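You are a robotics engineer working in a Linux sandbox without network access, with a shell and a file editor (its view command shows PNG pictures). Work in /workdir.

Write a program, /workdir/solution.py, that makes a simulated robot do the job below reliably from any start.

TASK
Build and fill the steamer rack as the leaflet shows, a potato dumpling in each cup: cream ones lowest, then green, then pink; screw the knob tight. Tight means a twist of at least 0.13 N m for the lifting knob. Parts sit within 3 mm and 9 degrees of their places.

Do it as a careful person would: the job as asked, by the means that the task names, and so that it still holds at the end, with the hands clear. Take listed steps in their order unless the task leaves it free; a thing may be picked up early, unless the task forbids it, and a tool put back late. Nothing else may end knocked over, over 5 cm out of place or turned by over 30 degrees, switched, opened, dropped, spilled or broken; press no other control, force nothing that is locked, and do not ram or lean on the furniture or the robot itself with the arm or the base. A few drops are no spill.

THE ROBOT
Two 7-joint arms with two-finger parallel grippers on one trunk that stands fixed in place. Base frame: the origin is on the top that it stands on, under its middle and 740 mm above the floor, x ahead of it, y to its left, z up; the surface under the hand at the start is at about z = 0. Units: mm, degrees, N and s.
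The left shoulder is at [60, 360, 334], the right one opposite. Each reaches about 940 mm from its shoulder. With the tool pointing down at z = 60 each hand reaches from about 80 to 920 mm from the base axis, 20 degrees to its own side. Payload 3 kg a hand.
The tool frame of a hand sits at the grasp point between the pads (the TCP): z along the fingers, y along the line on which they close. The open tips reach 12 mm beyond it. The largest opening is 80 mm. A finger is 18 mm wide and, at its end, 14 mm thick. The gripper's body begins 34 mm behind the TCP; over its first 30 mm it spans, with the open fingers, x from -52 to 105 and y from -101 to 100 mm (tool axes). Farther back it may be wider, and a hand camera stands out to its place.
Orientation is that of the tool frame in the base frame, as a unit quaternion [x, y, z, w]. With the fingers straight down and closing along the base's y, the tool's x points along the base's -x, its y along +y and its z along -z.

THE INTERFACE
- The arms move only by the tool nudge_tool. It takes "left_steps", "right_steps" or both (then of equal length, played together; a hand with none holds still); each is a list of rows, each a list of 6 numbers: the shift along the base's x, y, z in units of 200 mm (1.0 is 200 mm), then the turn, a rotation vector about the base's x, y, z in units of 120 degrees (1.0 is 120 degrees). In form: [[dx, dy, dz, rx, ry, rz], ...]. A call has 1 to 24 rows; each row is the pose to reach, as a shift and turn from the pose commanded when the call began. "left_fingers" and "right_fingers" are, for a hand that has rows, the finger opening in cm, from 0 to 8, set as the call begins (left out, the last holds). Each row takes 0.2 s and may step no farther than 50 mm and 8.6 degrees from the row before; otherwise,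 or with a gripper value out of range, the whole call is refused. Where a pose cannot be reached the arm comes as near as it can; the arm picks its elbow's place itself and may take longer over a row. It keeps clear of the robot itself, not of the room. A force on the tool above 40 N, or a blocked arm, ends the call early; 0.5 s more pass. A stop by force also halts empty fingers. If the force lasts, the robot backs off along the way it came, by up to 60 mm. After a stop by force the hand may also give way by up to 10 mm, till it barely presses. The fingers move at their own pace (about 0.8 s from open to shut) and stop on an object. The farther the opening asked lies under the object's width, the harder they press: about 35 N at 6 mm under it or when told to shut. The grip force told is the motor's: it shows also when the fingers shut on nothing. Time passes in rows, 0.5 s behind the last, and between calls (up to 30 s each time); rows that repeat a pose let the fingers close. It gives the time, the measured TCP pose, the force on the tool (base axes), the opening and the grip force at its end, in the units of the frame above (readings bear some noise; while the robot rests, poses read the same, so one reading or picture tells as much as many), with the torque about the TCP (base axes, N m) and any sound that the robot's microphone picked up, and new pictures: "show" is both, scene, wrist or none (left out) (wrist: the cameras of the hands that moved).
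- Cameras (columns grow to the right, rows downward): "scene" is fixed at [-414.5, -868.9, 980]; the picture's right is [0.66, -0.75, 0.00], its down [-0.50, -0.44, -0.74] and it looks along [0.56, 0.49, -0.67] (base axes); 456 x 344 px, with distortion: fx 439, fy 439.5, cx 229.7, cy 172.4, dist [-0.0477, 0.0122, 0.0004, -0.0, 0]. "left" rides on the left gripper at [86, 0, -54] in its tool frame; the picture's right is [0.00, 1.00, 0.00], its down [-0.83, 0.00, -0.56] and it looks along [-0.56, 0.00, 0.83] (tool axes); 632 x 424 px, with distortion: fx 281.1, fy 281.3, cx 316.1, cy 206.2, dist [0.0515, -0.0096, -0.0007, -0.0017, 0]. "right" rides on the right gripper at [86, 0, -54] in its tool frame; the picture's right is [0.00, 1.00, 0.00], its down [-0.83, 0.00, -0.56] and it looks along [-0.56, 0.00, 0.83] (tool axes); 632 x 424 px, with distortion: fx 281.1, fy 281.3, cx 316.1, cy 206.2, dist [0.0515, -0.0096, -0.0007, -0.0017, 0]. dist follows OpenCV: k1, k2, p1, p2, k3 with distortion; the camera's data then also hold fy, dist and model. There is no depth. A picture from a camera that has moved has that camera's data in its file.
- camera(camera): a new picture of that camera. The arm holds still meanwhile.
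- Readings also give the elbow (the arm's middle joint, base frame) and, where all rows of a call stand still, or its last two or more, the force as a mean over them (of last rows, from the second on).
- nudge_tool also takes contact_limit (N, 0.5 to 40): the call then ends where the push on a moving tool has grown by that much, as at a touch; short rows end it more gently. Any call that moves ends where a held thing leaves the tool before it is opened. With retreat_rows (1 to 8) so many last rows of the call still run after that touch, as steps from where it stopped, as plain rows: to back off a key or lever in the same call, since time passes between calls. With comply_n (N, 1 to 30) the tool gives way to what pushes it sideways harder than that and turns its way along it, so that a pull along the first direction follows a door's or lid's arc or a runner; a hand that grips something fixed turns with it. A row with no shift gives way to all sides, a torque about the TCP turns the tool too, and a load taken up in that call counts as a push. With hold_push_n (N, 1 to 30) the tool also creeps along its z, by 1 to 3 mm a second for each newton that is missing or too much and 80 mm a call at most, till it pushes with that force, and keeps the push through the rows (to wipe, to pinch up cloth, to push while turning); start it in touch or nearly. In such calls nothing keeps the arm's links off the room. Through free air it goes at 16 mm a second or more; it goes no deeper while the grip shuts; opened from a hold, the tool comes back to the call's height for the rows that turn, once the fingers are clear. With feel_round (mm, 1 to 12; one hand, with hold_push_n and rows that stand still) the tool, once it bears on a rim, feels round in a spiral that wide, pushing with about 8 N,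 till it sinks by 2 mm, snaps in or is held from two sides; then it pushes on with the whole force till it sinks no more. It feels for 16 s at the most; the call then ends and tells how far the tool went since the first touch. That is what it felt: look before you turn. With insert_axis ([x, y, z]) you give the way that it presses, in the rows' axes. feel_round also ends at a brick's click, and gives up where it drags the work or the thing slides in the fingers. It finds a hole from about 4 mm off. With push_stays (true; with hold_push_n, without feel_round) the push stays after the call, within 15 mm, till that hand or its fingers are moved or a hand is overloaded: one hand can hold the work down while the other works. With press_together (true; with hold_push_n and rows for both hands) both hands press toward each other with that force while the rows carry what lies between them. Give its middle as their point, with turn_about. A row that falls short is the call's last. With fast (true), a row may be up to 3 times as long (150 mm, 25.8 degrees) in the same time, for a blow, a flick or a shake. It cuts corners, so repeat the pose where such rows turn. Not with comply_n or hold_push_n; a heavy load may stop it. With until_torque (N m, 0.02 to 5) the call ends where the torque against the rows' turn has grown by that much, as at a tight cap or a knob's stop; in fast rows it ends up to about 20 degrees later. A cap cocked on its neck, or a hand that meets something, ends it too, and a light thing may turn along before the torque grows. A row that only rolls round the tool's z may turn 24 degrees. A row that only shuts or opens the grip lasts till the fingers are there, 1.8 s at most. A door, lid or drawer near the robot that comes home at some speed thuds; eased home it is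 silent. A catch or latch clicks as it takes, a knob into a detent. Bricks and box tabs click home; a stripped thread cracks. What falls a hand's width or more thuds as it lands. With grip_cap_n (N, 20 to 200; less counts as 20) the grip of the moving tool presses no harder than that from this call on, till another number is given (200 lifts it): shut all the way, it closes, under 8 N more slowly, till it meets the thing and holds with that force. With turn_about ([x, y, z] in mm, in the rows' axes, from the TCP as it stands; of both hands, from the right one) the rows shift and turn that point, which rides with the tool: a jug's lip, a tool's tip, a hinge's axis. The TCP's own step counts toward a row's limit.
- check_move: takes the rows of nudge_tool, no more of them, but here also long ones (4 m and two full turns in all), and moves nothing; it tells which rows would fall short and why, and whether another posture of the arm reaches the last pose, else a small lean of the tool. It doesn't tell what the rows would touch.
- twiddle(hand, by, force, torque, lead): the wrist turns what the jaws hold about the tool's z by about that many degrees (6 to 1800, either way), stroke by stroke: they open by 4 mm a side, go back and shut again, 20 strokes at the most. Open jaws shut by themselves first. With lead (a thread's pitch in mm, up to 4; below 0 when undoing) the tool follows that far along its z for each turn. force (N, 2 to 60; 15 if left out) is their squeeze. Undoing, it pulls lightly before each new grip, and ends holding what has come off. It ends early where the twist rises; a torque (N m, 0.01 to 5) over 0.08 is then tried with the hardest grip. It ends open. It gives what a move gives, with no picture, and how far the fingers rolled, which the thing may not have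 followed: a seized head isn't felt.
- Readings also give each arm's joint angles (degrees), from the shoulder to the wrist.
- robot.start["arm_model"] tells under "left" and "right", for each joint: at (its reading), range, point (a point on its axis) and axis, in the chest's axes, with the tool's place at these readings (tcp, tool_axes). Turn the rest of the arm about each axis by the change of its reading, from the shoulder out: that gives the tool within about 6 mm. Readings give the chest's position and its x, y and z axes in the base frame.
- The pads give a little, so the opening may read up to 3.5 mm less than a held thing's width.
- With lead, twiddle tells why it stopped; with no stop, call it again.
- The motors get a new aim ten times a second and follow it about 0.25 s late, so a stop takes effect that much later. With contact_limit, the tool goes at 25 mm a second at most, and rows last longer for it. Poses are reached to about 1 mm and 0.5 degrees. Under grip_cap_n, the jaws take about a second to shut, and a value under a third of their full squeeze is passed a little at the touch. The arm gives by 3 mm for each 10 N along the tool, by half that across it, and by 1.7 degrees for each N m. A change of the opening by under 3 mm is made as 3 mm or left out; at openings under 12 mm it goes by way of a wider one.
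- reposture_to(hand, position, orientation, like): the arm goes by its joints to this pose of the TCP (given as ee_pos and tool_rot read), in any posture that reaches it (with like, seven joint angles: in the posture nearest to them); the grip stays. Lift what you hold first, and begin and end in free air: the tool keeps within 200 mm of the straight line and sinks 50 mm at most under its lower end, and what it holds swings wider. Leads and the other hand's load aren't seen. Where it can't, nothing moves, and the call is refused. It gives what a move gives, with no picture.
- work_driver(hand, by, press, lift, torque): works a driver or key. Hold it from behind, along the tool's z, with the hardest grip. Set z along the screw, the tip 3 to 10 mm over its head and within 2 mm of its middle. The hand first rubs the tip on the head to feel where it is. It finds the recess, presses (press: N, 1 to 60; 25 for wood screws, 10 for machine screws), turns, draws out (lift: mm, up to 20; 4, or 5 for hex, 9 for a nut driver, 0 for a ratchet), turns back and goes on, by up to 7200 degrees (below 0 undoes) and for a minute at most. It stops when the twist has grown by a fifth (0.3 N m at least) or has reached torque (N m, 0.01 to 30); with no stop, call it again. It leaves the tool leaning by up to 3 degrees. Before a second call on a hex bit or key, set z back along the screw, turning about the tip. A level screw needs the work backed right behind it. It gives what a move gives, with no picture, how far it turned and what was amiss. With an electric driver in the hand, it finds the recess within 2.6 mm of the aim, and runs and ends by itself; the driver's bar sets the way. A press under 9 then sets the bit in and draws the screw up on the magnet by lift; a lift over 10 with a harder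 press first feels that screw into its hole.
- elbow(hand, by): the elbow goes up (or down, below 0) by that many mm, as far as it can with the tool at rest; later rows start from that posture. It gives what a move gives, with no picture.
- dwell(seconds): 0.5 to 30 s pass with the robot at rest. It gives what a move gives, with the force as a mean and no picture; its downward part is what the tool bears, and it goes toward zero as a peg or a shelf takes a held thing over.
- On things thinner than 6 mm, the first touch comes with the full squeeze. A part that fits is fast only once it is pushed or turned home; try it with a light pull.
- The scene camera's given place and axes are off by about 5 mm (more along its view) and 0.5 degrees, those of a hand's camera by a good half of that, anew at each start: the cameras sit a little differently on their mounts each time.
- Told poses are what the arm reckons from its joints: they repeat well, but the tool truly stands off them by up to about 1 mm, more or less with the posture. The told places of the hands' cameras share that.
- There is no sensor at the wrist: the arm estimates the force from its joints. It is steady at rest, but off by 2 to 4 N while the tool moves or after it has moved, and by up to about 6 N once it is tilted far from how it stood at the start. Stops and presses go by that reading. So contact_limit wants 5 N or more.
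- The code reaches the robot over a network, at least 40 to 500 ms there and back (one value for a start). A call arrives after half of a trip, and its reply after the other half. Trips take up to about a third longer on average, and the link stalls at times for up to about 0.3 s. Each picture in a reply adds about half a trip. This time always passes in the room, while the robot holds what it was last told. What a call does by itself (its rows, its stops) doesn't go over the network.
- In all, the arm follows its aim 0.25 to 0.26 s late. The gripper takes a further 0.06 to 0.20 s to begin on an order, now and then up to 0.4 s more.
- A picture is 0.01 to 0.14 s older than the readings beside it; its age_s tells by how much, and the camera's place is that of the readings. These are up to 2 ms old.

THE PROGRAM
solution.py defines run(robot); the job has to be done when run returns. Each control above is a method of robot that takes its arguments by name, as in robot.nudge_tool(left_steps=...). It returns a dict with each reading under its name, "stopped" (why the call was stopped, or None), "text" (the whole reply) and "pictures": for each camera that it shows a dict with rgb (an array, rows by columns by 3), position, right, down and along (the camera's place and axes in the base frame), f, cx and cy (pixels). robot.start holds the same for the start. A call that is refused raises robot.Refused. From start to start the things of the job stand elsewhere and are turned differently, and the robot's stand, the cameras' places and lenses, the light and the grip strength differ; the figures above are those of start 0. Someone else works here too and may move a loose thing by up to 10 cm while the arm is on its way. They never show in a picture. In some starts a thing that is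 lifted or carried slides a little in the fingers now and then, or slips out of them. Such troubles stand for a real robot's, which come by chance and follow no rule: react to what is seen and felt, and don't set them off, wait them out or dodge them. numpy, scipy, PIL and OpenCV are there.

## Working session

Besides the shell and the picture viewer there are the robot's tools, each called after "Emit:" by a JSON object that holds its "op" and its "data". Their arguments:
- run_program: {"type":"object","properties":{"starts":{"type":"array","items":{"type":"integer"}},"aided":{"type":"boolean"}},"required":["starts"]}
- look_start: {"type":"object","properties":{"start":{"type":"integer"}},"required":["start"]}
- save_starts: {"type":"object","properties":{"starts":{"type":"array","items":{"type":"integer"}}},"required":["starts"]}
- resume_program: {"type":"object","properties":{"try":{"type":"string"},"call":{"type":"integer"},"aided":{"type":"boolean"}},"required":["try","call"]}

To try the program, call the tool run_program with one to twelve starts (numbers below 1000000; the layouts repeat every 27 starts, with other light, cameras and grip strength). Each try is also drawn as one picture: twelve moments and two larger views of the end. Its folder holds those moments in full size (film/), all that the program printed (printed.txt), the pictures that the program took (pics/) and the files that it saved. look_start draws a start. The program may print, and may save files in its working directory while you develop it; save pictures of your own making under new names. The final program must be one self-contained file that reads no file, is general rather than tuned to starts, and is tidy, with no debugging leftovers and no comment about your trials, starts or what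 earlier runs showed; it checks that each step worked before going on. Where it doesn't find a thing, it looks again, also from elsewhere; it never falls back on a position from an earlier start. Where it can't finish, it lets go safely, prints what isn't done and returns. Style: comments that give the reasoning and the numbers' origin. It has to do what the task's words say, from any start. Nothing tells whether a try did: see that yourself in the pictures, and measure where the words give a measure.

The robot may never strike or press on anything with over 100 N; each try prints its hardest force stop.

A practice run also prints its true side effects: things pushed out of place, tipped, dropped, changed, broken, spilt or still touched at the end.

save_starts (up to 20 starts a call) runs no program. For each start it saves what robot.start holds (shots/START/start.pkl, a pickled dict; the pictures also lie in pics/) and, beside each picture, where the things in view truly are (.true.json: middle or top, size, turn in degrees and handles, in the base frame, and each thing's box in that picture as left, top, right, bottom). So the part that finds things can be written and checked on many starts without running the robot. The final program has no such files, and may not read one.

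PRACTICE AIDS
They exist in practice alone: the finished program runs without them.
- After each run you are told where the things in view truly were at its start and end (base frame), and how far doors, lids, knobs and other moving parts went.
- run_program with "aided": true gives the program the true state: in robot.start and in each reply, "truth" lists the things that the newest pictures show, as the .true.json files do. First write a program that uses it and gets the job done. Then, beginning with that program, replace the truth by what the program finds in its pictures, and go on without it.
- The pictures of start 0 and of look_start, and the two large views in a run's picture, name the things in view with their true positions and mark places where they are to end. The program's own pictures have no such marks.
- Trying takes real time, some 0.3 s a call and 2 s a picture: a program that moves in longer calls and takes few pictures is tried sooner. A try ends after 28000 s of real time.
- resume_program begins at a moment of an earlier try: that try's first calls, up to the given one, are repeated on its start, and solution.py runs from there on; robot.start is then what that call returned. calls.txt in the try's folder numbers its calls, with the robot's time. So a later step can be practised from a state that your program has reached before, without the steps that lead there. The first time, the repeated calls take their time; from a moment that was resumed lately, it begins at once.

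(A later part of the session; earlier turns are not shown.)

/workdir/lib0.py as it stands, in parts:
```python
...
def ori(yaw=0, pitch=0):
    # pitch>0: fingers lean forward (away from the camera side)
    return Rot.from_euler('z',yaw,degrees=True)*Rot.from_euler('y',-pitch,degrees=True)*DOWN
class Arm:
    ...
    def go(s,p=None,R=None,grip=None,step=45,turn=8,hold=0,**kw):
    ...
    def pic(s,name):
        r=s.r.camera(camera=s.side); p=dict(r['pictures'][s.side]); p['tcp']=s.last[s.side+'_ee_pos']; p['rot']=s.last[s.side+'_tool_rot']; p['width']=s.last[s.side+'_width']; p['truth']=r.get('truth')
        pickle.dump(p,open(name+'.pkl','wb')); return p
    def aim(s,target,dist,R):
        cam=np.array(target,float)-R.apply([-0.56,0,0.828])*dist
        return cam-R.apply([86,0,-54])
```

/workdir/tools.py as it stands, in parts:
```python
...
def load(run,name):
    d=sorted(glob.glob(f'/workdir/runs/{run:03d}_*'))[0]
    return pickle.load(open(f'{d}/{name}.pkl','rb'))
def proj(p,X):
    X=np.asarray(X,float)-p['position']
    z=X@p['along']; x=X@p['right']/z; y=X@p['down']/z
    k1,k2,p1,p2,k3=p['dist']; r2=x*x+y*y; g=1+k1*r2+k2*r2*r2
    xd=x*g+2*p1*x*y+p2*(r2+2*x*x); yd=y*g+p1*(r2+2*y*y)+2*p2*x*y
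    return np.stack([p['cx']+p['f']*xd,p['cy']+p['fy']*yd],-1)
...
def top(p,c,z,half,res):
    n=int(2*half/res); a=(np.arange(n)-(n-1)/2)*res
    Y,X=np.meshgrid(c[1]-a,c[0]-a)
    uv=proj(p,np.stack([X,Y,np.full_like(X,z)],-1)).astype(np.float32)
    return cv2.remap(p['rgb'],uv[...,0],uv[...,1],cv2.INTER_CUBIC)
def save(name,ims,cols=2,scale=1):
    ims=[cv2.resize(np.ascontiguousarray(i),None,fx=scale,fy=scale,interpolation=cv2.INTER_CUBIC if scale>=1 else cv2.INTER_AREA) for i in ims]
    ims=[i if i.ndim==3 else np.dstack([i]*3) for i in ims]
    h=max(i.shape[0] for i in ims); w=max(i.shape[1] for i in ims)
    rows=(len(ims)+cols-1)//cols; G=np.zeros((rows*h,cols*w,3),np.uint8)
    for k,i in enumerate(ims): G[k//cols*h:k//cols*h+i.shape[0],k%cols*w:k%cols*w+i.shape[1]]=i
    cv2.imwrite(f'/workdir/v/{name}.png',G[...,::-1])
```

View /workdir/v/hand.png

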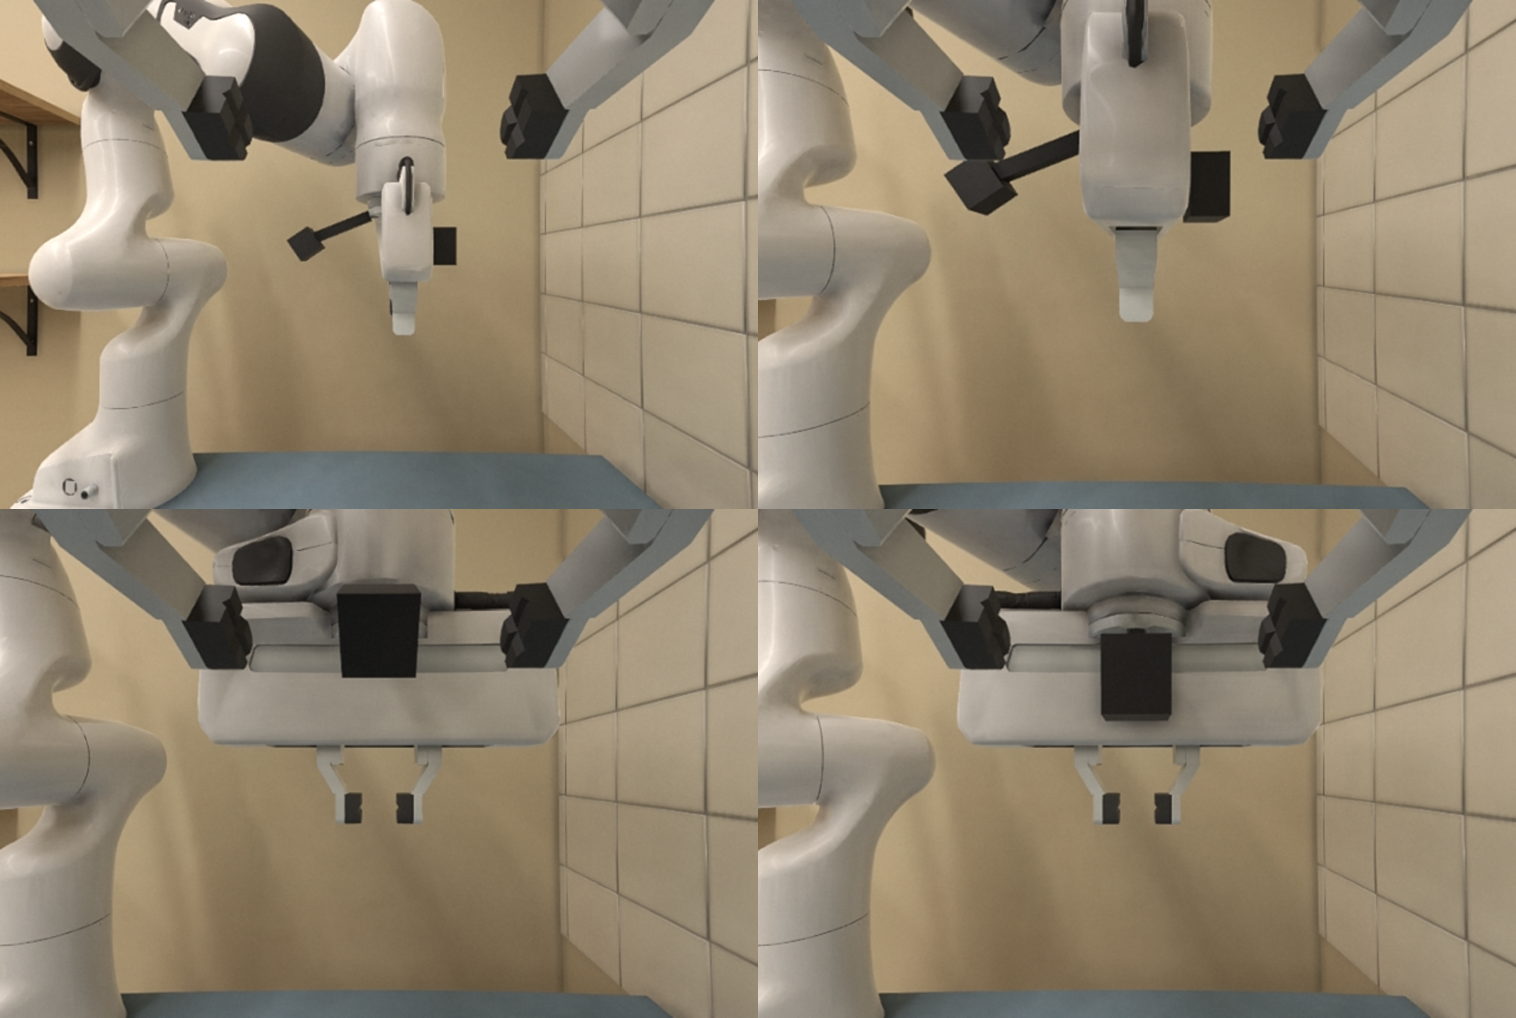

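View /workdir/v/parts.png

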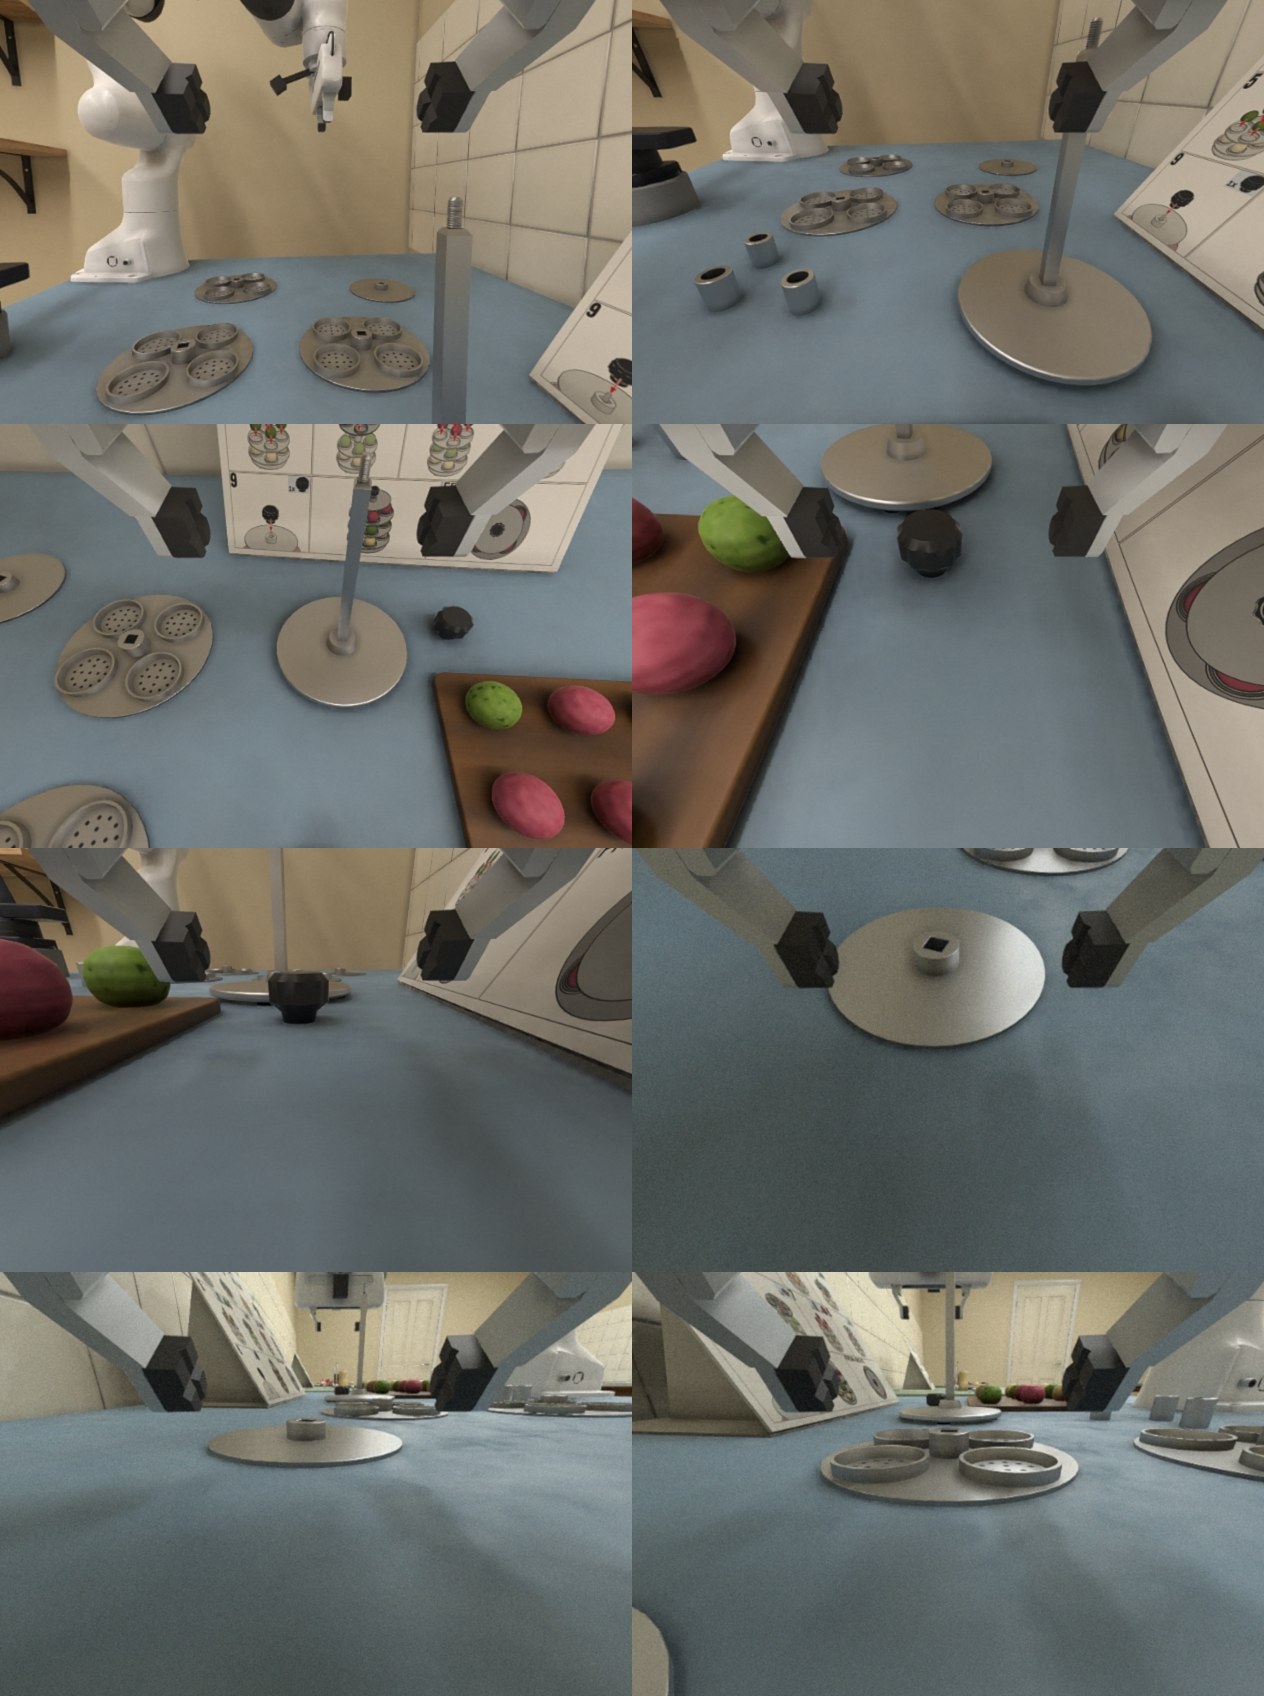

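```bash
cd /workdir; cat >> tools.py <<'EOF'
def plane(p,o,u,v,ur,vr,res,grid=10):
    a=np.arange(ur[0],ur[1],res); b=np.arange(vr[1],vr[0],-res)
    A,B=np.meshgrid(a,b); X=np.array(o,float)+A[...,None]*np.array(u,float)+B[...,None]*np.array(v,float)
    uv=proj(p,X).astype(np.float32); im=cv2.remap(p['rgb'],uv[...,0],uv[...,1],cv2.INTER_CUBIC)
    ov=im.copy()
    for g in range(int(np.ceil(ur[0]/grid))*grid,int(ur[1]),grid):
        x=int(round((g-ur[0])/res)); cv2.line(ov,(x,0),(x,im.shape[0]),(255,255,0),1)
    for g in range(int(np.ceil(vr[0]/grid))*grid,int(vr[1]),grid):
        y=int(round((vr[1]-g)/res)); cv2.line(ov,(0,y),(im.shape[1],y),(255,255,0),1)
    im=cv2.addWeighted(im,0.75,ov,0.25,0)
    for g in range(int(np.ceil(ur[0]/grid))*grid,int(ur[1]),grid):
        cv2.putText(im,str(g),(int(round((g-ur[0])/res))+1,10),0,0.33,(255,0,0),1)
    for g in range(int(np.ceil(vr[0]/grid))*grid,int(vr[1]),grid):
        cv2.putText(im,str(g),(0,int(round((vr[1]-g)/res))-1),0,0.33,(255,0,0),1)
    return im
def side(p,c,ur,vr,res,grid=10):
    d=np.array([c[0],c[1],0])-p['position']; d[2]=0; d/=np.linalg.norm(d)
    return plane(p,[c[0],c[1],0],[d[1],-d[0],0],[0,0,1],ur,vr,res,grid)
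EOF
python3 -c "
from tools import *
a=plane(load(4,'hand_side2'),[450,150,300],[-1,0,0],[0,0,1],(-80,130),(-20,170),0.3)
b=plane(load(4,'hand_front'),[450,150,300],[-1,0,0],[0,0,1],(-52,52),(-20,75),0.15)
p=load(3,'tray2')
c=plane(p,[274,205,11],[0,-1,0],[1,0,0],(-85,85),(-80,80),0.25)
d=plane(p,[274,205,18],[0,-1,0],[1,0,0],(-20,20),(-20,20),0.0625,5)
save('m',[a,b,c,d],2)
save('m2',[side(load(4,'post_side'),(457,-236),(-20,20),(155,195),0.08,5),side(load(4,'post_side2'),(457,-236),(-25,25),(-10,40),0.1,5),side(load(4,'knob2'),(480,-350),(-25,25),(-10,40),0.1,5),side(load(4,'lid2'),(544,159),(-25,25),(-10,40),0.1,5),side(load(4,'tray4'),(459,-21),(-25,25),(-10,40),0.1,5),plane(load(4,'lid1'),[544,159,12],[0,-1,0],[1,0,0],(-65,65),(-65,65),0.26,10)],3)
"
```

```text
(no output)
```

View /workdir/v/m.png

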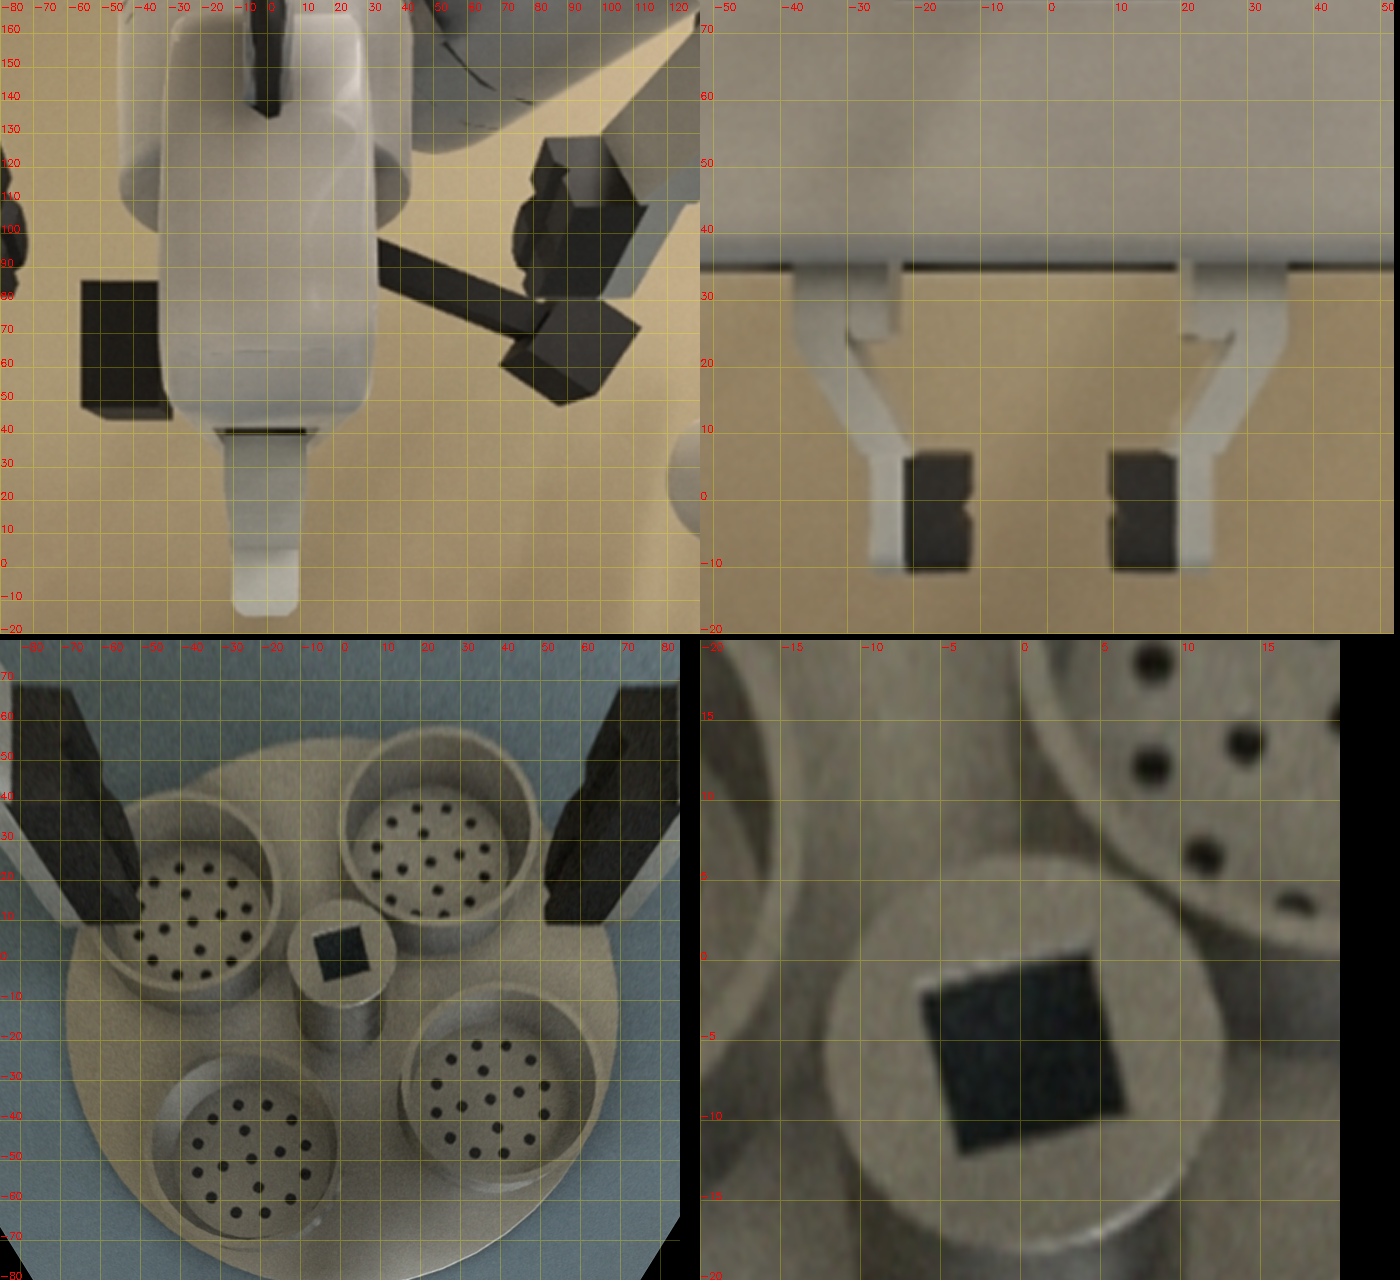

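View /workdir/v/m2.png

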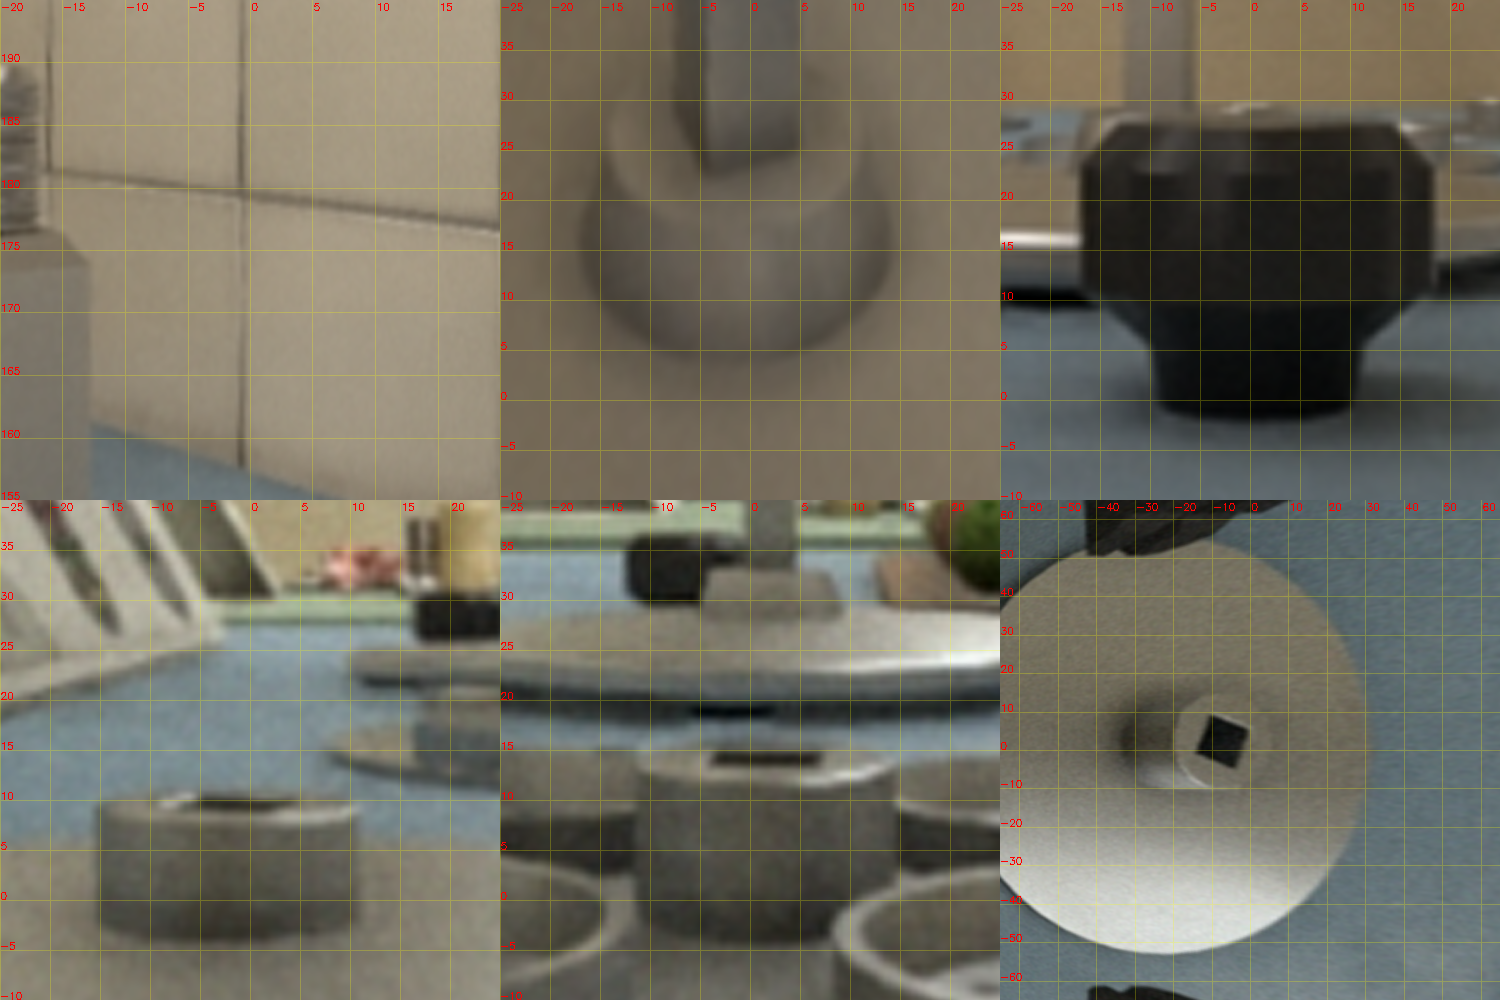

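```bash
cd /workdir
python3 -c "
import json
for t in json.load(open('shots/1/pics/000_scene.true.json'))['things']: print(t['name'],t['centre'],t['yaw'])"
cat > ex3.py <<'EOF'
def tr(p,names):
    for t in p['truth']['things'] if isinstance(p['truth'],dict) else p['truth']:
        if any(n in t['name'] for n in names) and 'box' in t: print('     T',t['name'],t['centre'],t['yaw'],t['tilt'],t['size'])
def sh(A,tag):
    r=A.last; s=A.side; print(tag,r[s+'_ee_pos'],'F',r[s+'_wrist_force'],'M',r[s+'_moment'],'w',r[s+'_width'],r[s+'_grasp_force'],r['stopped'],[ (k,v) for k,v in r.items() if 'sound' in k or 'heard' in k])
def run(robot):
    L=Arm(robot,'left'); R=Arm(robot,'right')
    L.go([400,520,330],ori(30))
    R.go([458,-23,300],ori(37,-35)); p=R.pic('t0'); tr(p,['tray','foot','lid','knob','cover'])
    c=np.array([458,-23,0.]); u=np.array([np.cos(np.radians(37)),np.sin(np.radians(37)),0]); Z=np.array([0,0,1.])
    k=0
    for yaw,pit,h in [(37,-35,130),(-20,-35,130),(37,0,150),(127,0,150),(127,-35,130),(90,-45,130)]:
        O=ori(yaw,pit); R.go(R.aim(c,h+60,O),O); R.pic(f'cal{k}'); k+=1
    g=c+47*u
    R.go(g+60*Z,ori(37,-45),grip=62); p=R.pic('t1'); tr(p,['tray'])
    R.go(g+22*Z); sh(R,'above')
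    R.go(g+10*Z,step=2,contact_limit=6); sh(R,'touch'); print(R.last['text'])
    R.go(R.p+1.0*Z); sh(R,'back')
    R.go(grip=0,hold=2); sh(R,'shut'); p=R.pic('t2'); tr(p,['tray'])
    R.go(R.p+30*Z,step=10,hold=3); sh(R,'lifted'); p=R.pic('t3'); tr(p,['tray'])
    R.go(R.p+60*Z);R.go(R.p-60*Z); robot.dwell(seconds=10); R.go(); sh(R,'later'); p=R.pic('t4'); tr(p,['tray'])
    R.go(R.p-29*Z,step=10); R.go(grip=62); R.go(R.p+280*Z)
    # dumpling
    T=[t for t in (robot.start['truth']['things'] if isinstance(robot.start['truth'],dict) else robot.start['truth']) if 'dumpl' in t['name']]
    d=np.array(max(T,key=lambda t:t['centre'][0])['centre'])
    R.go(d+280*Z,ori(0)); R.go(d+60*Z,grip=56); p=R.pic('d0'); tr(p,['dumpl'])
    R.go(d); 
    for w in [41,40,39,38,37.5,37,36.5,36,35]:
        R.go(grip=46); R.go(grip=w,hold=2); sh(R,f'ask {w}')
    R.pic('d1'); R.go(d+30*Z); sh(R,'lift'); p=R.pic('d2'); tr(p,['dumpl'])
    R.go(d); R.go(grip=56); R.go(d+60*Z); R.pic('d3')
EOF
cat lib0.py ex3.py > solution.py
```

```text
steamer foot [320.0, -204.0, 94.0] -89.0
plain dumpling [238.0, -621.0, 25.0] -79.0
plain dumpling [379.0, -592.0, 25.0] -79.0
plain dumpling [308.0, -606.0, 25.0] -79.0
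plain dumpling [211.0, -487.0, 25.0] -79.0
steamer tray [265.0, -30.0, 9.0] -88.0
spacer tube [206.0, -159.0, 14.0] -71.0
spinach dumpling [365.0, -526.0, 25.0] -79.0
spinach dumpling [339.0, -392.0, 25.0] -79.0
spinach dumpling [224.0, -554.0, 25.0] -79.0
spinach dumpling [295.0, -540.0, 25.0] -79.0
steamer tray [458.0, -23.0, 9.0] -98.0
spacer tube [193.0, -208.0, 14.0] -89.0
beet dumpling [282.0, -473.0, 25.0] -79.0
beet dumpling [352.0, -459.0, 25.0] -79.0
beet dumpling [198.0, -421.0, 25.0] -79.0
```

Emit:
{"op": "run_program", "data": {"starts": [1], "aided": true}}

```text
start 1: the program ran to its end; ended at 79 s after 61 calls; force stops 0; side effects: none; picture: runs/005_start1/film.png
truly, at the start (base frame, mm): steamer foot middle [320.0, -204.0, 94.0], turned -89.0 degrees; plain dumpling middle [238.0, -621.0, 25.0], turned -79.0 degrees; plain dumpling middle [379.0, -592.0, 25.0], turned -79.0 degrees; plain dumpling middle [308.0, -606.0, 25.0], turned -79.0 degrees; plain dumpling middle [211.0, -487.0, 25.0], turned -79.0 degrees; steamer tray middle [265.0, -30.0, 9.0], turned -88.0 degrees; spacer tube middle [206.0, -159.0, 14.0], turned -71.0 degrees; spinach dumpling middle [365.0, -526.0, 25.0], turned -79.0 degrees; spinach dumpling middle [339.0, -392.0, 25.0], turned -79.0 degrees; spinach dumpling middle [224.0, -554.0, 25.0], turned -79.0 degrees; spinach dumpling middle [295.0, -540.0, 25.0], turned -79.0 degrees; steamer tray middle [458.0, -23.0, 9.0], turned -98.0 degrees; spacer tube middle [193.0, -208.0, 14.0], turned -89.0 degrees; beet dumpling middle [282.0, -473.0, 25.0], turned -79.0 degrees; beet dumpling middle [352.0, -459.0, 25.0], turned -79.0 degrees; beet dumpling middle [198.0, -421.0, 25.0],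 turned -79.0 degrees
truly, at the end (base frame, mm): steamer foot middle [320.0, -204.0, 94.0], turned -89.0 degrees; plain dumpling middle [238.0, -621.0, 25.0], turned -79.0 degrees; plain dumpling middle [379.0, -591.0, 25.0], turned -78.0 degrees; plain dumpling middle [308.0, -606.0, 25.0], turned -79.0 degrees; plain dumpling middle [211.0, -487.0, 25.0], turned -79.0 degrees; steamer tray middle [265.0, -30.0, 9.0], turned -88.0 degrees; spacer tube middle [206.0, -159.0, 14.0], turned -71.0 degrees; spinach dumpling middle [365.0, -526.0, 25.0], turned -79.0 degrees; spinach dumpling middle [339.0, -392.0, 25.0], turned -79.0 degrees; spinach dumpling middle [224.0, -554.0, 25.0], turned -79.0 degrees; spinach dumpling middle [295.0, -540.0, 25.0], turned -79.0 degrees; steamer tray middle [453.0, -17.0, 9.0], turned -107.0 degrees; spacer tube middle [193.0, -208.0, 14.0], turned -89.0 degrees; beet dumpling middle [282.0, -473.0, 25.0], turned -79.0 degrees; beet dumpling middle [352.0, -459.0, 25.0], turned -79.0 degrees; beet dumpling middle [198.0, -421.0, 25.0], turned -79.0 degrees
[3.6, -33.9, -26.4, 148.4, -15.9, 63.6, 18.6]
left_elbow: [-52.1, 403.9, 637.9]
right_ee_pos: [495.7, 5.8, 18.3]
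right_tool_rot: [-0.293, 0.876, -0.12, -0.364]
right_wrist_force: [0.7, -0.4, 2.5]
right_moment: [-0.09, 0.0, 0.07]
right_width: 61.9
right_grasp_force: 0.1
right_joint angles: [29.6, 60.4, 13.9, 72.8, -8.7, 93.3, 7.7]
right_elbow: [323.9, -188.0, 420.0]
right joints allow a turn about the tool's z of: [130.0, -240.0]
chest position: [-0.0, -0.1, 334.1]
chest axes: [[1.0, 0.0, 0.0], [0.0, 1.0, 0.0], [0.0, 0.0, 1.0]]
stopped in row 4 (right hand): the force on the tool changed by as much as was asked; the commanded pose now lies on the row's line, as far along as the tool got
back [495.7, 4.9, 19.1] F [0.5, -0.5, 1.4] M [-0.1, -0.01, 0.1] w 61.9 0.1 None []
shut [495.7, 4.8, 19.1] F [0.6, -0.7, 1.4] M [-0.12, -0.01, 0.1] w 49.0 37.8 None []
lifted [495.3, 5.2, 49.3] F [1.9, -1.6, 1.0] M [0.07, -0.03, -0.16] w 49.0 36.6 None []
later [494.9, 5.3, 49.0] F [1.4, -1.4, 0.9] M [-0.02, 0.01, -0.12] w 47.9 33.8 None []
ask 41 [378.6, -591.9, 24.3] F [1.2, -1.4, 1.0] M [0.2, 0.16, 0.17] w 41.1 0.1 None []
ask 40 [378.6, -591.9, 24.2] F [0.9, -1.3, 1.0] M [0.19, 0.13, 0.17] w 40.1 0.0 None []
ask 39 [378.5, -591.9, 24.7] F [1.0, -0.7, 0.5] M [0.12, 0.16, 0.17] w 39.1 0.1 None []
ask 38 [378.5, -591.9, 24.6] F [1.0, -0.7, 0.5] M [0.11, 0.16, 0.18] w 38.1 0.0 None []
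ask 37.5 [378.6, -591.9, 24.6] F [1.2, -0.7, 0.5] M [0.11, 0.19, 0.18] w 37.4 0.6 None []
ask 37 [378.6, -591.9, 24.5] F [1.1, -0.7, 0.7] M [0.11, 0.16, 0.18] w 35.4 1.8 None []
ask 36.5 [378.6, -591.9, 24.5] F [1.2, -0.6, 0.5] M [0.11, 0.18, 0.18] w 36.7 0.6 None []
!! right aim [ 379. -592.   25.] at [ 378.6 -591.9   24.5] stopped in row 3 (right hand): the held thing left the tool; the commanded pose is now the measured one t: 72.3 | left_ee_pos: [400.8, 519.1, 330.4] | left_tool_rot: [-0.26, 0.965, -0.001, -0.001] | left_wrist_force: [0.9, -0.9, -0.8] | left_mean force: [0.97, -0.92, -0.81] | left_moment: [0.12, 0.1, -0.01] | left_width: 79.9 | left_grasp_force: 0.0 | left_joint angles: [3.5, -33.9, -26.4, 148.4, -15.9, 63.6, 18.6] | l
ask 36 [378.6, -591.9, 24.5] F [1.2, -0.5, 0.4] M [0.11, 0.18, 0.18] w 36.0 1.4 stopped in row 3 (right hand): the held thing left the tool; the commanded pose is now the measured one []
ask 35 [378.6, -591.9, 24.4] F [0.9, -0.9, 0.4] M [0.14, 0.16, 0.17] w 35.4 2.2 None []
lift [378.8, -591.6, 54.8] F [1.3, -1.5, -0.3] M [0.27, 0.09, 0.0] w 35.4 1.7 None []
```

```bash
cd /workdir; grep -v '^left_\|^chest' runs/005*/printed.txt | cut -c1-220 | head -60
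```

```text
above [495.6, 5.5, 21.7] F [1.1, -0.3, 1.3] M [-0.04, 0.07, 0.07] w 61.9 0.0 None []
!! right aim [495.53586897   5.28530609  10.        ] at [495.7   5.8  18.3] stopped in row 4 (right hand): the force on the tool changed by as much as was asked; the commanded pose now lies on the row's line, as far alo
touch [495.7, 5.8, 18.3] F [0.7, -0.4, 2.5] M [-0.09, 0.0, 0.07] w 61.9 0.1 stopped in row 4 (right hand): the force on the tool changed by as much as was asked; the commanded pose now lies on the row's line, as far alon
t: 24.5
right_ee_pos: [495.7, 5.8, 18.3]
right_tool_rot: [-0.293, 0.876, -0.12, -0.364]
right_wrist_force: [0.7, -0.4, 2.5]
right_moment: [-0.09, 0.0, 0.07]
right_width: 61.9
right_grasp_force: 0.1
right_joint angles: [29.6, 60.4, 13.9, 72.8, -8.7, 93.3, 7.7]
right_elbow: [323.9, -188.0, 420.0]
right joints allow a turn about the tool's z of: [130.0, -240.0]
stopped in row 4 (right hand): the force on the tool changed by as much as was asked; the commanded pose now lies on the row's line, as far along as the tool got
back [495.7, 4.9, 19.1] F [0.5, -0.5, 1.4] M [-0.1, -0.01, 0.1] w 61.9 0.1 None []
shut [495.7, 4.8, 19.1] F [0.6, -0.7, 1.4] M [-0.12, -0.01, 0.1] w 49.0 37.8 None []
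lifted [495.3, 5.2, 49.3] F [1.9, -1.6, 1.0] M [0.07, -0.03, -0.16] w 49.0 36.6 None []
later [494.9, 5.3, 49.0] F [1.4, -1.4, 0.9] M [-0.02, 0.01, -0.12] w 47.9 33.8 None []
ask 41 [378.6, -591.9, 24.3] F [1.2, -1.4, 1.0] M [0.2, 0.16, 0.17] w 41.1 0.1 None []
ask 40 [378.6, -591.9, 24.2] F [0.9, -1.3, 1.0] M [0.19, 0.13, 0.17] w 40.1 0.0 None []
ask 39 [378.5, -591.9, 24.7] F [1.0, -0.7, 0.5] M [0.12, 0.16, 0.17] w 39.1 0.1 None []
ask 38 [378.5, -591.9, 24.6] F [1.0, -0.7, 0.5] M [0.11, 0.16, 0.18] w 38.1 0.0 None []
ask 37.5 [378.6, -591.9, 24.6] F [1.2, -0.7, 0.5] M [0.11, 0.19, 0.18] w 37.4 0.6 None []
ask 37 [378.6, -591.9, 24.5] F [1.1, -0.7, 0.7] M [0.11, 0.16, 0.18] w 35.4 1.8 None []
ask 36.5 [378.6, -591.9, 24.5] F [1.2, -0.6, 0.5] M [0.11, 0.18, 0.18] w 36.7 0.6 None []
!! right aim [ 379. -592.   25.] at [ 378.6 -591.9   24.5] stopped in row 3 (right hand): the held thing left the tool; the commanded pose is now the measured one t: 72.3 | left_ee_pos: [400.8, 519.1, 330.4] | left_tool_
ask 36 [378.6, -591.9, 24.5] F [1.2, -0.5, 0.4] M [0.11, 0.18, 0.18] w 36.0 1.4 stopped in row 3 (right hand): the held thing left the tool; the commanded pose is now the measured one []
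ask 35 [378.6, -591.9, 24.4] F [0.9, -0.9, 0.4] M [0.14, 0.16, 0.17] w 35.4 2.2 None []
lift [378.8, -591.6, 54.8] F [1.3, -1.5, -0.3] M [0.27, 0.09, 0.0] w 35.4 1.7 None []
```

```bash
cd /workdir; python3 -c "
from tools import *
for n in ['t1','t2','t3','t4','d2']:
    T=load(5,n)['truth']; print(n,len(T),[(t['name'],t['centre'],t['yaw'],t['tilt'],t['foot_top_z']) for t in T if (t['centre'][0]>400 or t['centre'][2]>40)]); 
print(T[0])
save('a',[load(5,n)['rgb'][::-1,::-1] for n in ['t1','t2','t3','t4','d0','d2']],2,1.0)
"
```

```text
t1 16 [('steamer foot', [320.0, -204.0, 94.0], -89.0, 0, [0.0, 189.0]), ('steamer tray', [458.0, -23.0, 9.0], -98.0, 0, [0.0, 18.0])]
t2 16 [('steamer foot', [320.0, -204.0, 94.0], -89.0, 0, [0.0, 189.0]), ('steamer tray', [458.0, -22.0, 9.0], -98.0, 0, [0.0, 18.0])]
t3 16 [('steamer foot', [320.0, -204.0, 94.0], -89.0, 0, [0.0, 189.0]), ('steamer tray', [458.0, -19.0, 28.0], -100.0, 14, [-8.0, 63.0])]
t4 16 [('steamer foot', [320.0, -204.0, 94.0], -89.0, 0, [0.0, 189.0]), ('steamer tray', [454.0, -16.0, 26.0], -106.0, 13, [-7.0, 60.0])]
d2 16 [('steamer foot', [320.0, -204.0, 94.0], -89.0, 0, [0.0, 189.0]), ('plain dumpling', [379.0, -591.0, 55.0], -78.0, 0, [40.0, 69.0]), ('steamer tray', [453.0, -17.0, 9.0], -107.0, 0, [0.0, 18.0])]
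{'name': 'steamer foot', 'centre': [320.0, -204.0, 94.0], 'size': [136.0, 136.0, 189.0], 'yaw': -89.0, 'tilt': 0, 'foot_top_z': [0.0, 189.0]}
```

View /workdir/v/a.png

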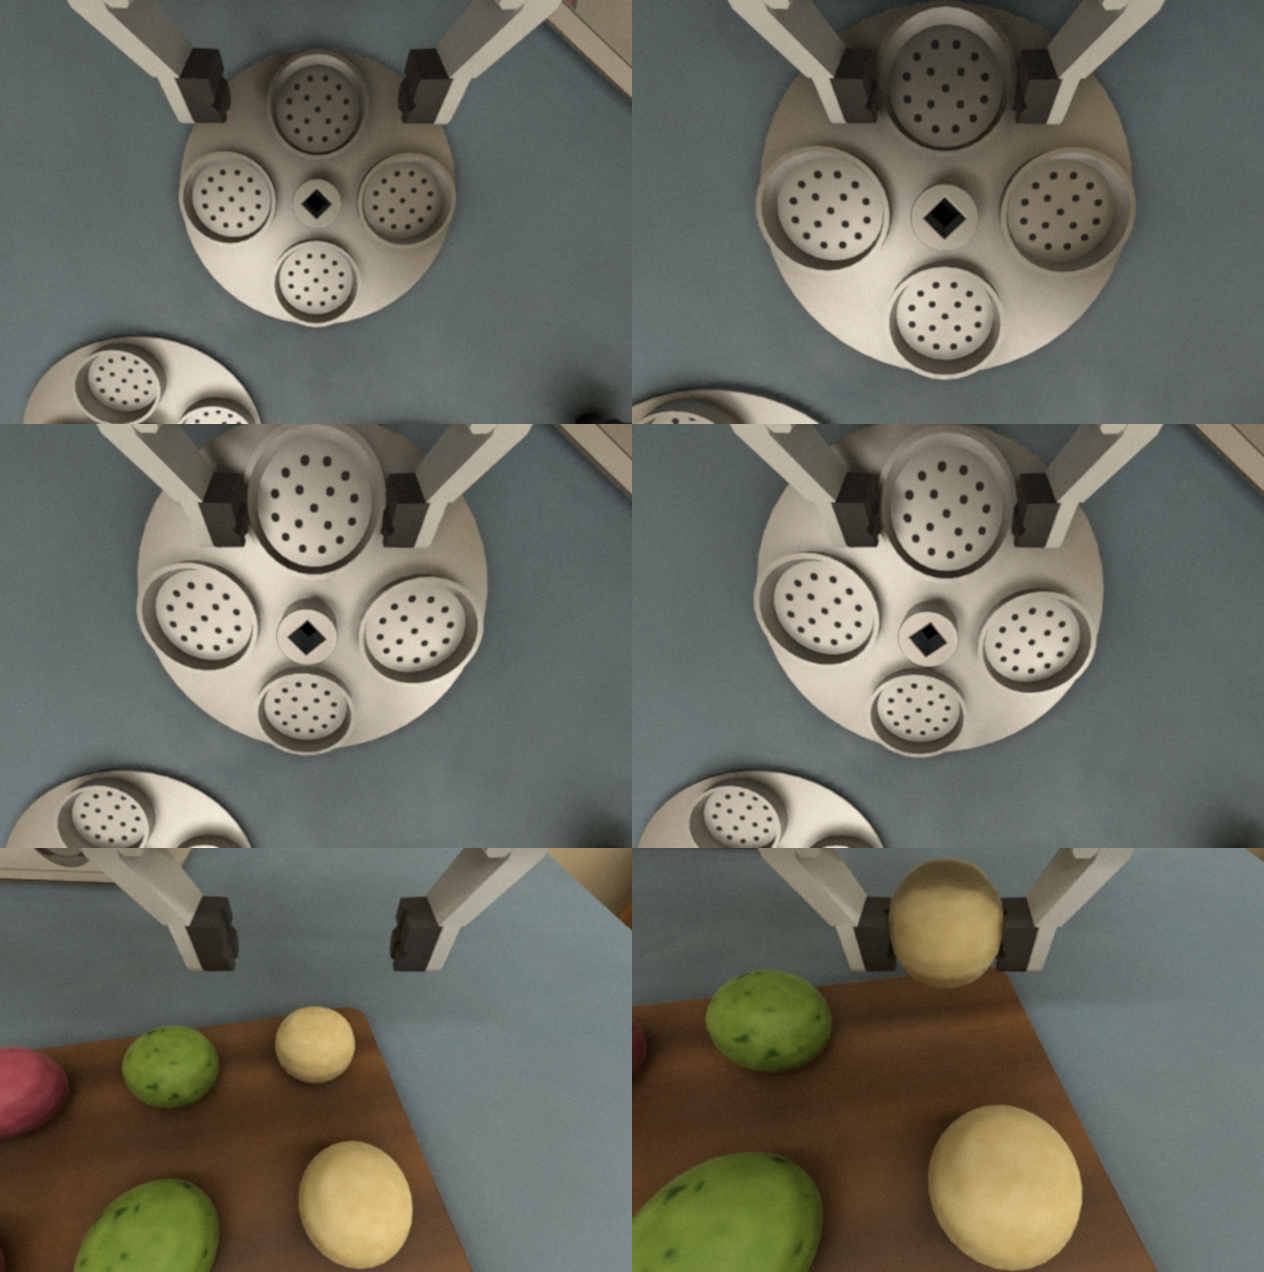

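```bash
cd /workdir; cat > fit1.py <<'EOF'
from tools import *
from scipy.optimize import least_squares
from scipy.spatial.transform import Rotation as Rot
from scipy.spatial import cKDTree
from scipy import ndimage as ni
def dots(p,c,z):
    res=0.25; im=top(p,c,z,85,res).astype(np.float32).mean(2); L=np.log(im+5)
    d=cv2.GaussianBlur(L,None,2.0/res)-cv2.GaussianBlur(L,None,0.8/res)
    cl=cv2.morphologyEx(cv2.GaussianBlur(L,None,1.5),cv2.MORPH_BLACKHAT,cv2.getStructuringElement(2,(19,19)))
    ys,xs=np.nonzero((d==cv2.dilate(d,np.ones((13,13))))&(d>0.1)&(cl>0.3))
    P=[]
    for y,x in zip(ys,xs):
        if min(y,x)<2 or max(y,x)>len(d)-3: continue
        f=lambda a,b,c:(a-c)/(2*(a-2*b+c))
        n=len(d)
        P.append([c[0]-(y+f(*d[y-1:y+2,x])-(n-1)/2)*res,c[1]-(x+f(*d[y,x-1:x+2])-(n-1)/2)*res,z])
    return np.array(P)
ps=[load(5,n) for n in ['cal0','cal1','cal2','cal3','cal4','cal5','t1']]
c=np.array([458,-23,0]); 
P=dots(ps[-1],c,2.5); Q=Rot.from_euler('z',98,degrees=True).apply(P-c)
for cc in [(33,33),(-33,33)]:
    q=Q[np.hypot(*(Q[:,:2]-cc).T)<19][:,:2]; m=q.mean(0); print(m,sorted([(round(np.hypot(*v),1),round(np.degrees(np.arctan2(v[1],v[0])))) for v in (q-m).tolist()]).__repr__().replace('np.float64',''))
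for p in ps[:3]:
    R=Rot.from_quat(p['rot']); print(R.inv().apply(p['position']-p['tcp']),R.inv().apply(p['along']),R.inv().apply(p['right']))
EOF
python3 fit1.py
```

```text
[31.85247312 30.63785841] [((1.1), -128), ((7.2), 95), ((8.2), -95), ((9.3), -42), ((10.3), -144), ((10.3), 43), ((11.3), 140), ((12.6), -3), ((13.9), -179), ((15.3), -100), ((15.3), 92), ((15.5), -73), ((15.8), -118), ((16.3), 25), ((17.5), 155), ((19.6), 49)]
[-32.59992097  30.80864948] [((3.7), -174), ((6.9), -55), ((8.5), -117), ((8.5), 116), ((8.7), 60), ((9.5), -1), ((12.7), -154), ((13.9), 33), ((14.0), 146), ((14.1), -46), ((14.2), -84), ((15.8), -16), ((16.2), 103), ((17.0), 179), ((17.4), -126), ((18.1), 58)]
[ 85.44175296  -0.9609498  -54.88819023] [-5.64217669e-01 -6.58507246e-04  8.25566956e-01] [3.75610739e-04 1.00001976e+00 1.13437979e-03]
[ 85.2214841    0.40621649 -55.16007284] [-5.61828598e-01  7.52617537e-04  8.27282787e-01] [-3.27656587e-04  1.00001608e+00 -1.09010666e-03]
[ 85.41197106  -0.66343111 -54.43863572] [-5.62469112e-01 -3.03395683e-04  8.26835302e-01] [-0.00194237  0.99997871 -0.00106319]
```

```bash
cd /workdir; sed -i '/^for cc in/,$d' fit1.py; cat >> fit1.py <<'EOF'
if __name__=='__main__':
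  im=top(ps[-1],c,2.5,85,0.25).copy()
  for x,y,z in P: cv2.circle(im,(int((c[1]-y)/.25+339.5),int((c[0]-x)/.25+339.5)),9,(255,0,0),1)
  save('a',[im],1)
  T=cKDTree(Q[:,:2])
  for q in Q[:,:2]:
    d,i=T.query(q,16)
    if d[-1]<17.5:
        v=Q[i,:2]-q; print(q.round(2),[(round(float(a),1),int(round(b))) for a,b in zip(d,np.degrees(np.arctan2(v[:,1],v[:,0])))])
EOF
python3 fit1.py
```

```text
[-36.3   38.51] [(0.0, 0), (8.0, 180), (8.1, -1), (8.1, -90), (8.1, 90), (15.2, 180), (15.2, 90), (15.2, -91), (15.3, -151), (15.3, 0), (15.3, -121), (15.3, 59), (15.3, 150), (15.4, 30), (15.4, 120), (15.4, -30)]
[31.25 37.86] [(0.0, 0), (8.0, 179), (8.1, -90), (8.1, 89), (8.1, -1), (15.2, 149), (15.3, 180), (15.3, 89), (15.3, -150), (15.3, 120), (15.3, 59), (15.3, -90), (15.4, -1), (15.4, -31), (15.4, -120), (15.4, 29)]
[-36.92 -28.98] [(0.0, 0), (8.0, 89), (8.0, 179), (8.1, -91), (8.1, 0), (15.3, 89), (15.3, -1), (15.3, 179), (15.3, -91), (15.3, -120), (15.3, -31), (15.3, 149), (15.3, 59), (15.3, -151), (15.3, 120), (15.3, -60)]
[-28.86 -29.04] [(0.0, 0), (7.2, -1), (8.1, 180), (9.3, -56), (9.3, 55), (11.3, 135), (11.4, -136), (13.2, 91), (13.3, -92), (14.5, 8), (14.7, 26), (14.7, -11), (15.4, -28), (16.1, 180), (16.6, -44), (17.2, 117)]
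[ 30.57 -29.7 ] [(0.0, 0), (8.0, -91), (8.0, 179), (8.0, 0), (8.1, 89), (15.3, -90), (15.3, 179), (15.3, -121), (15.3, 89), (15.3, -1), (15.3, -30), (15.3, -60), (15.3, -151), (15.3, 149), (15.4, 59), (15.4, 119)]
[ 38.61 -29.75] [(0.0, 0), (7.3, -1), (8.0, 180), (9.2, -56), (9.4, 56), (11.3, 134), (11.4, -136), (13.2, 91), (13.2, -92), (15.1, -9), (15.3, 9), (15.6, 26), (16.0, 179), (16.2, -38), (17.2, 117), (17.3, -118)]
```

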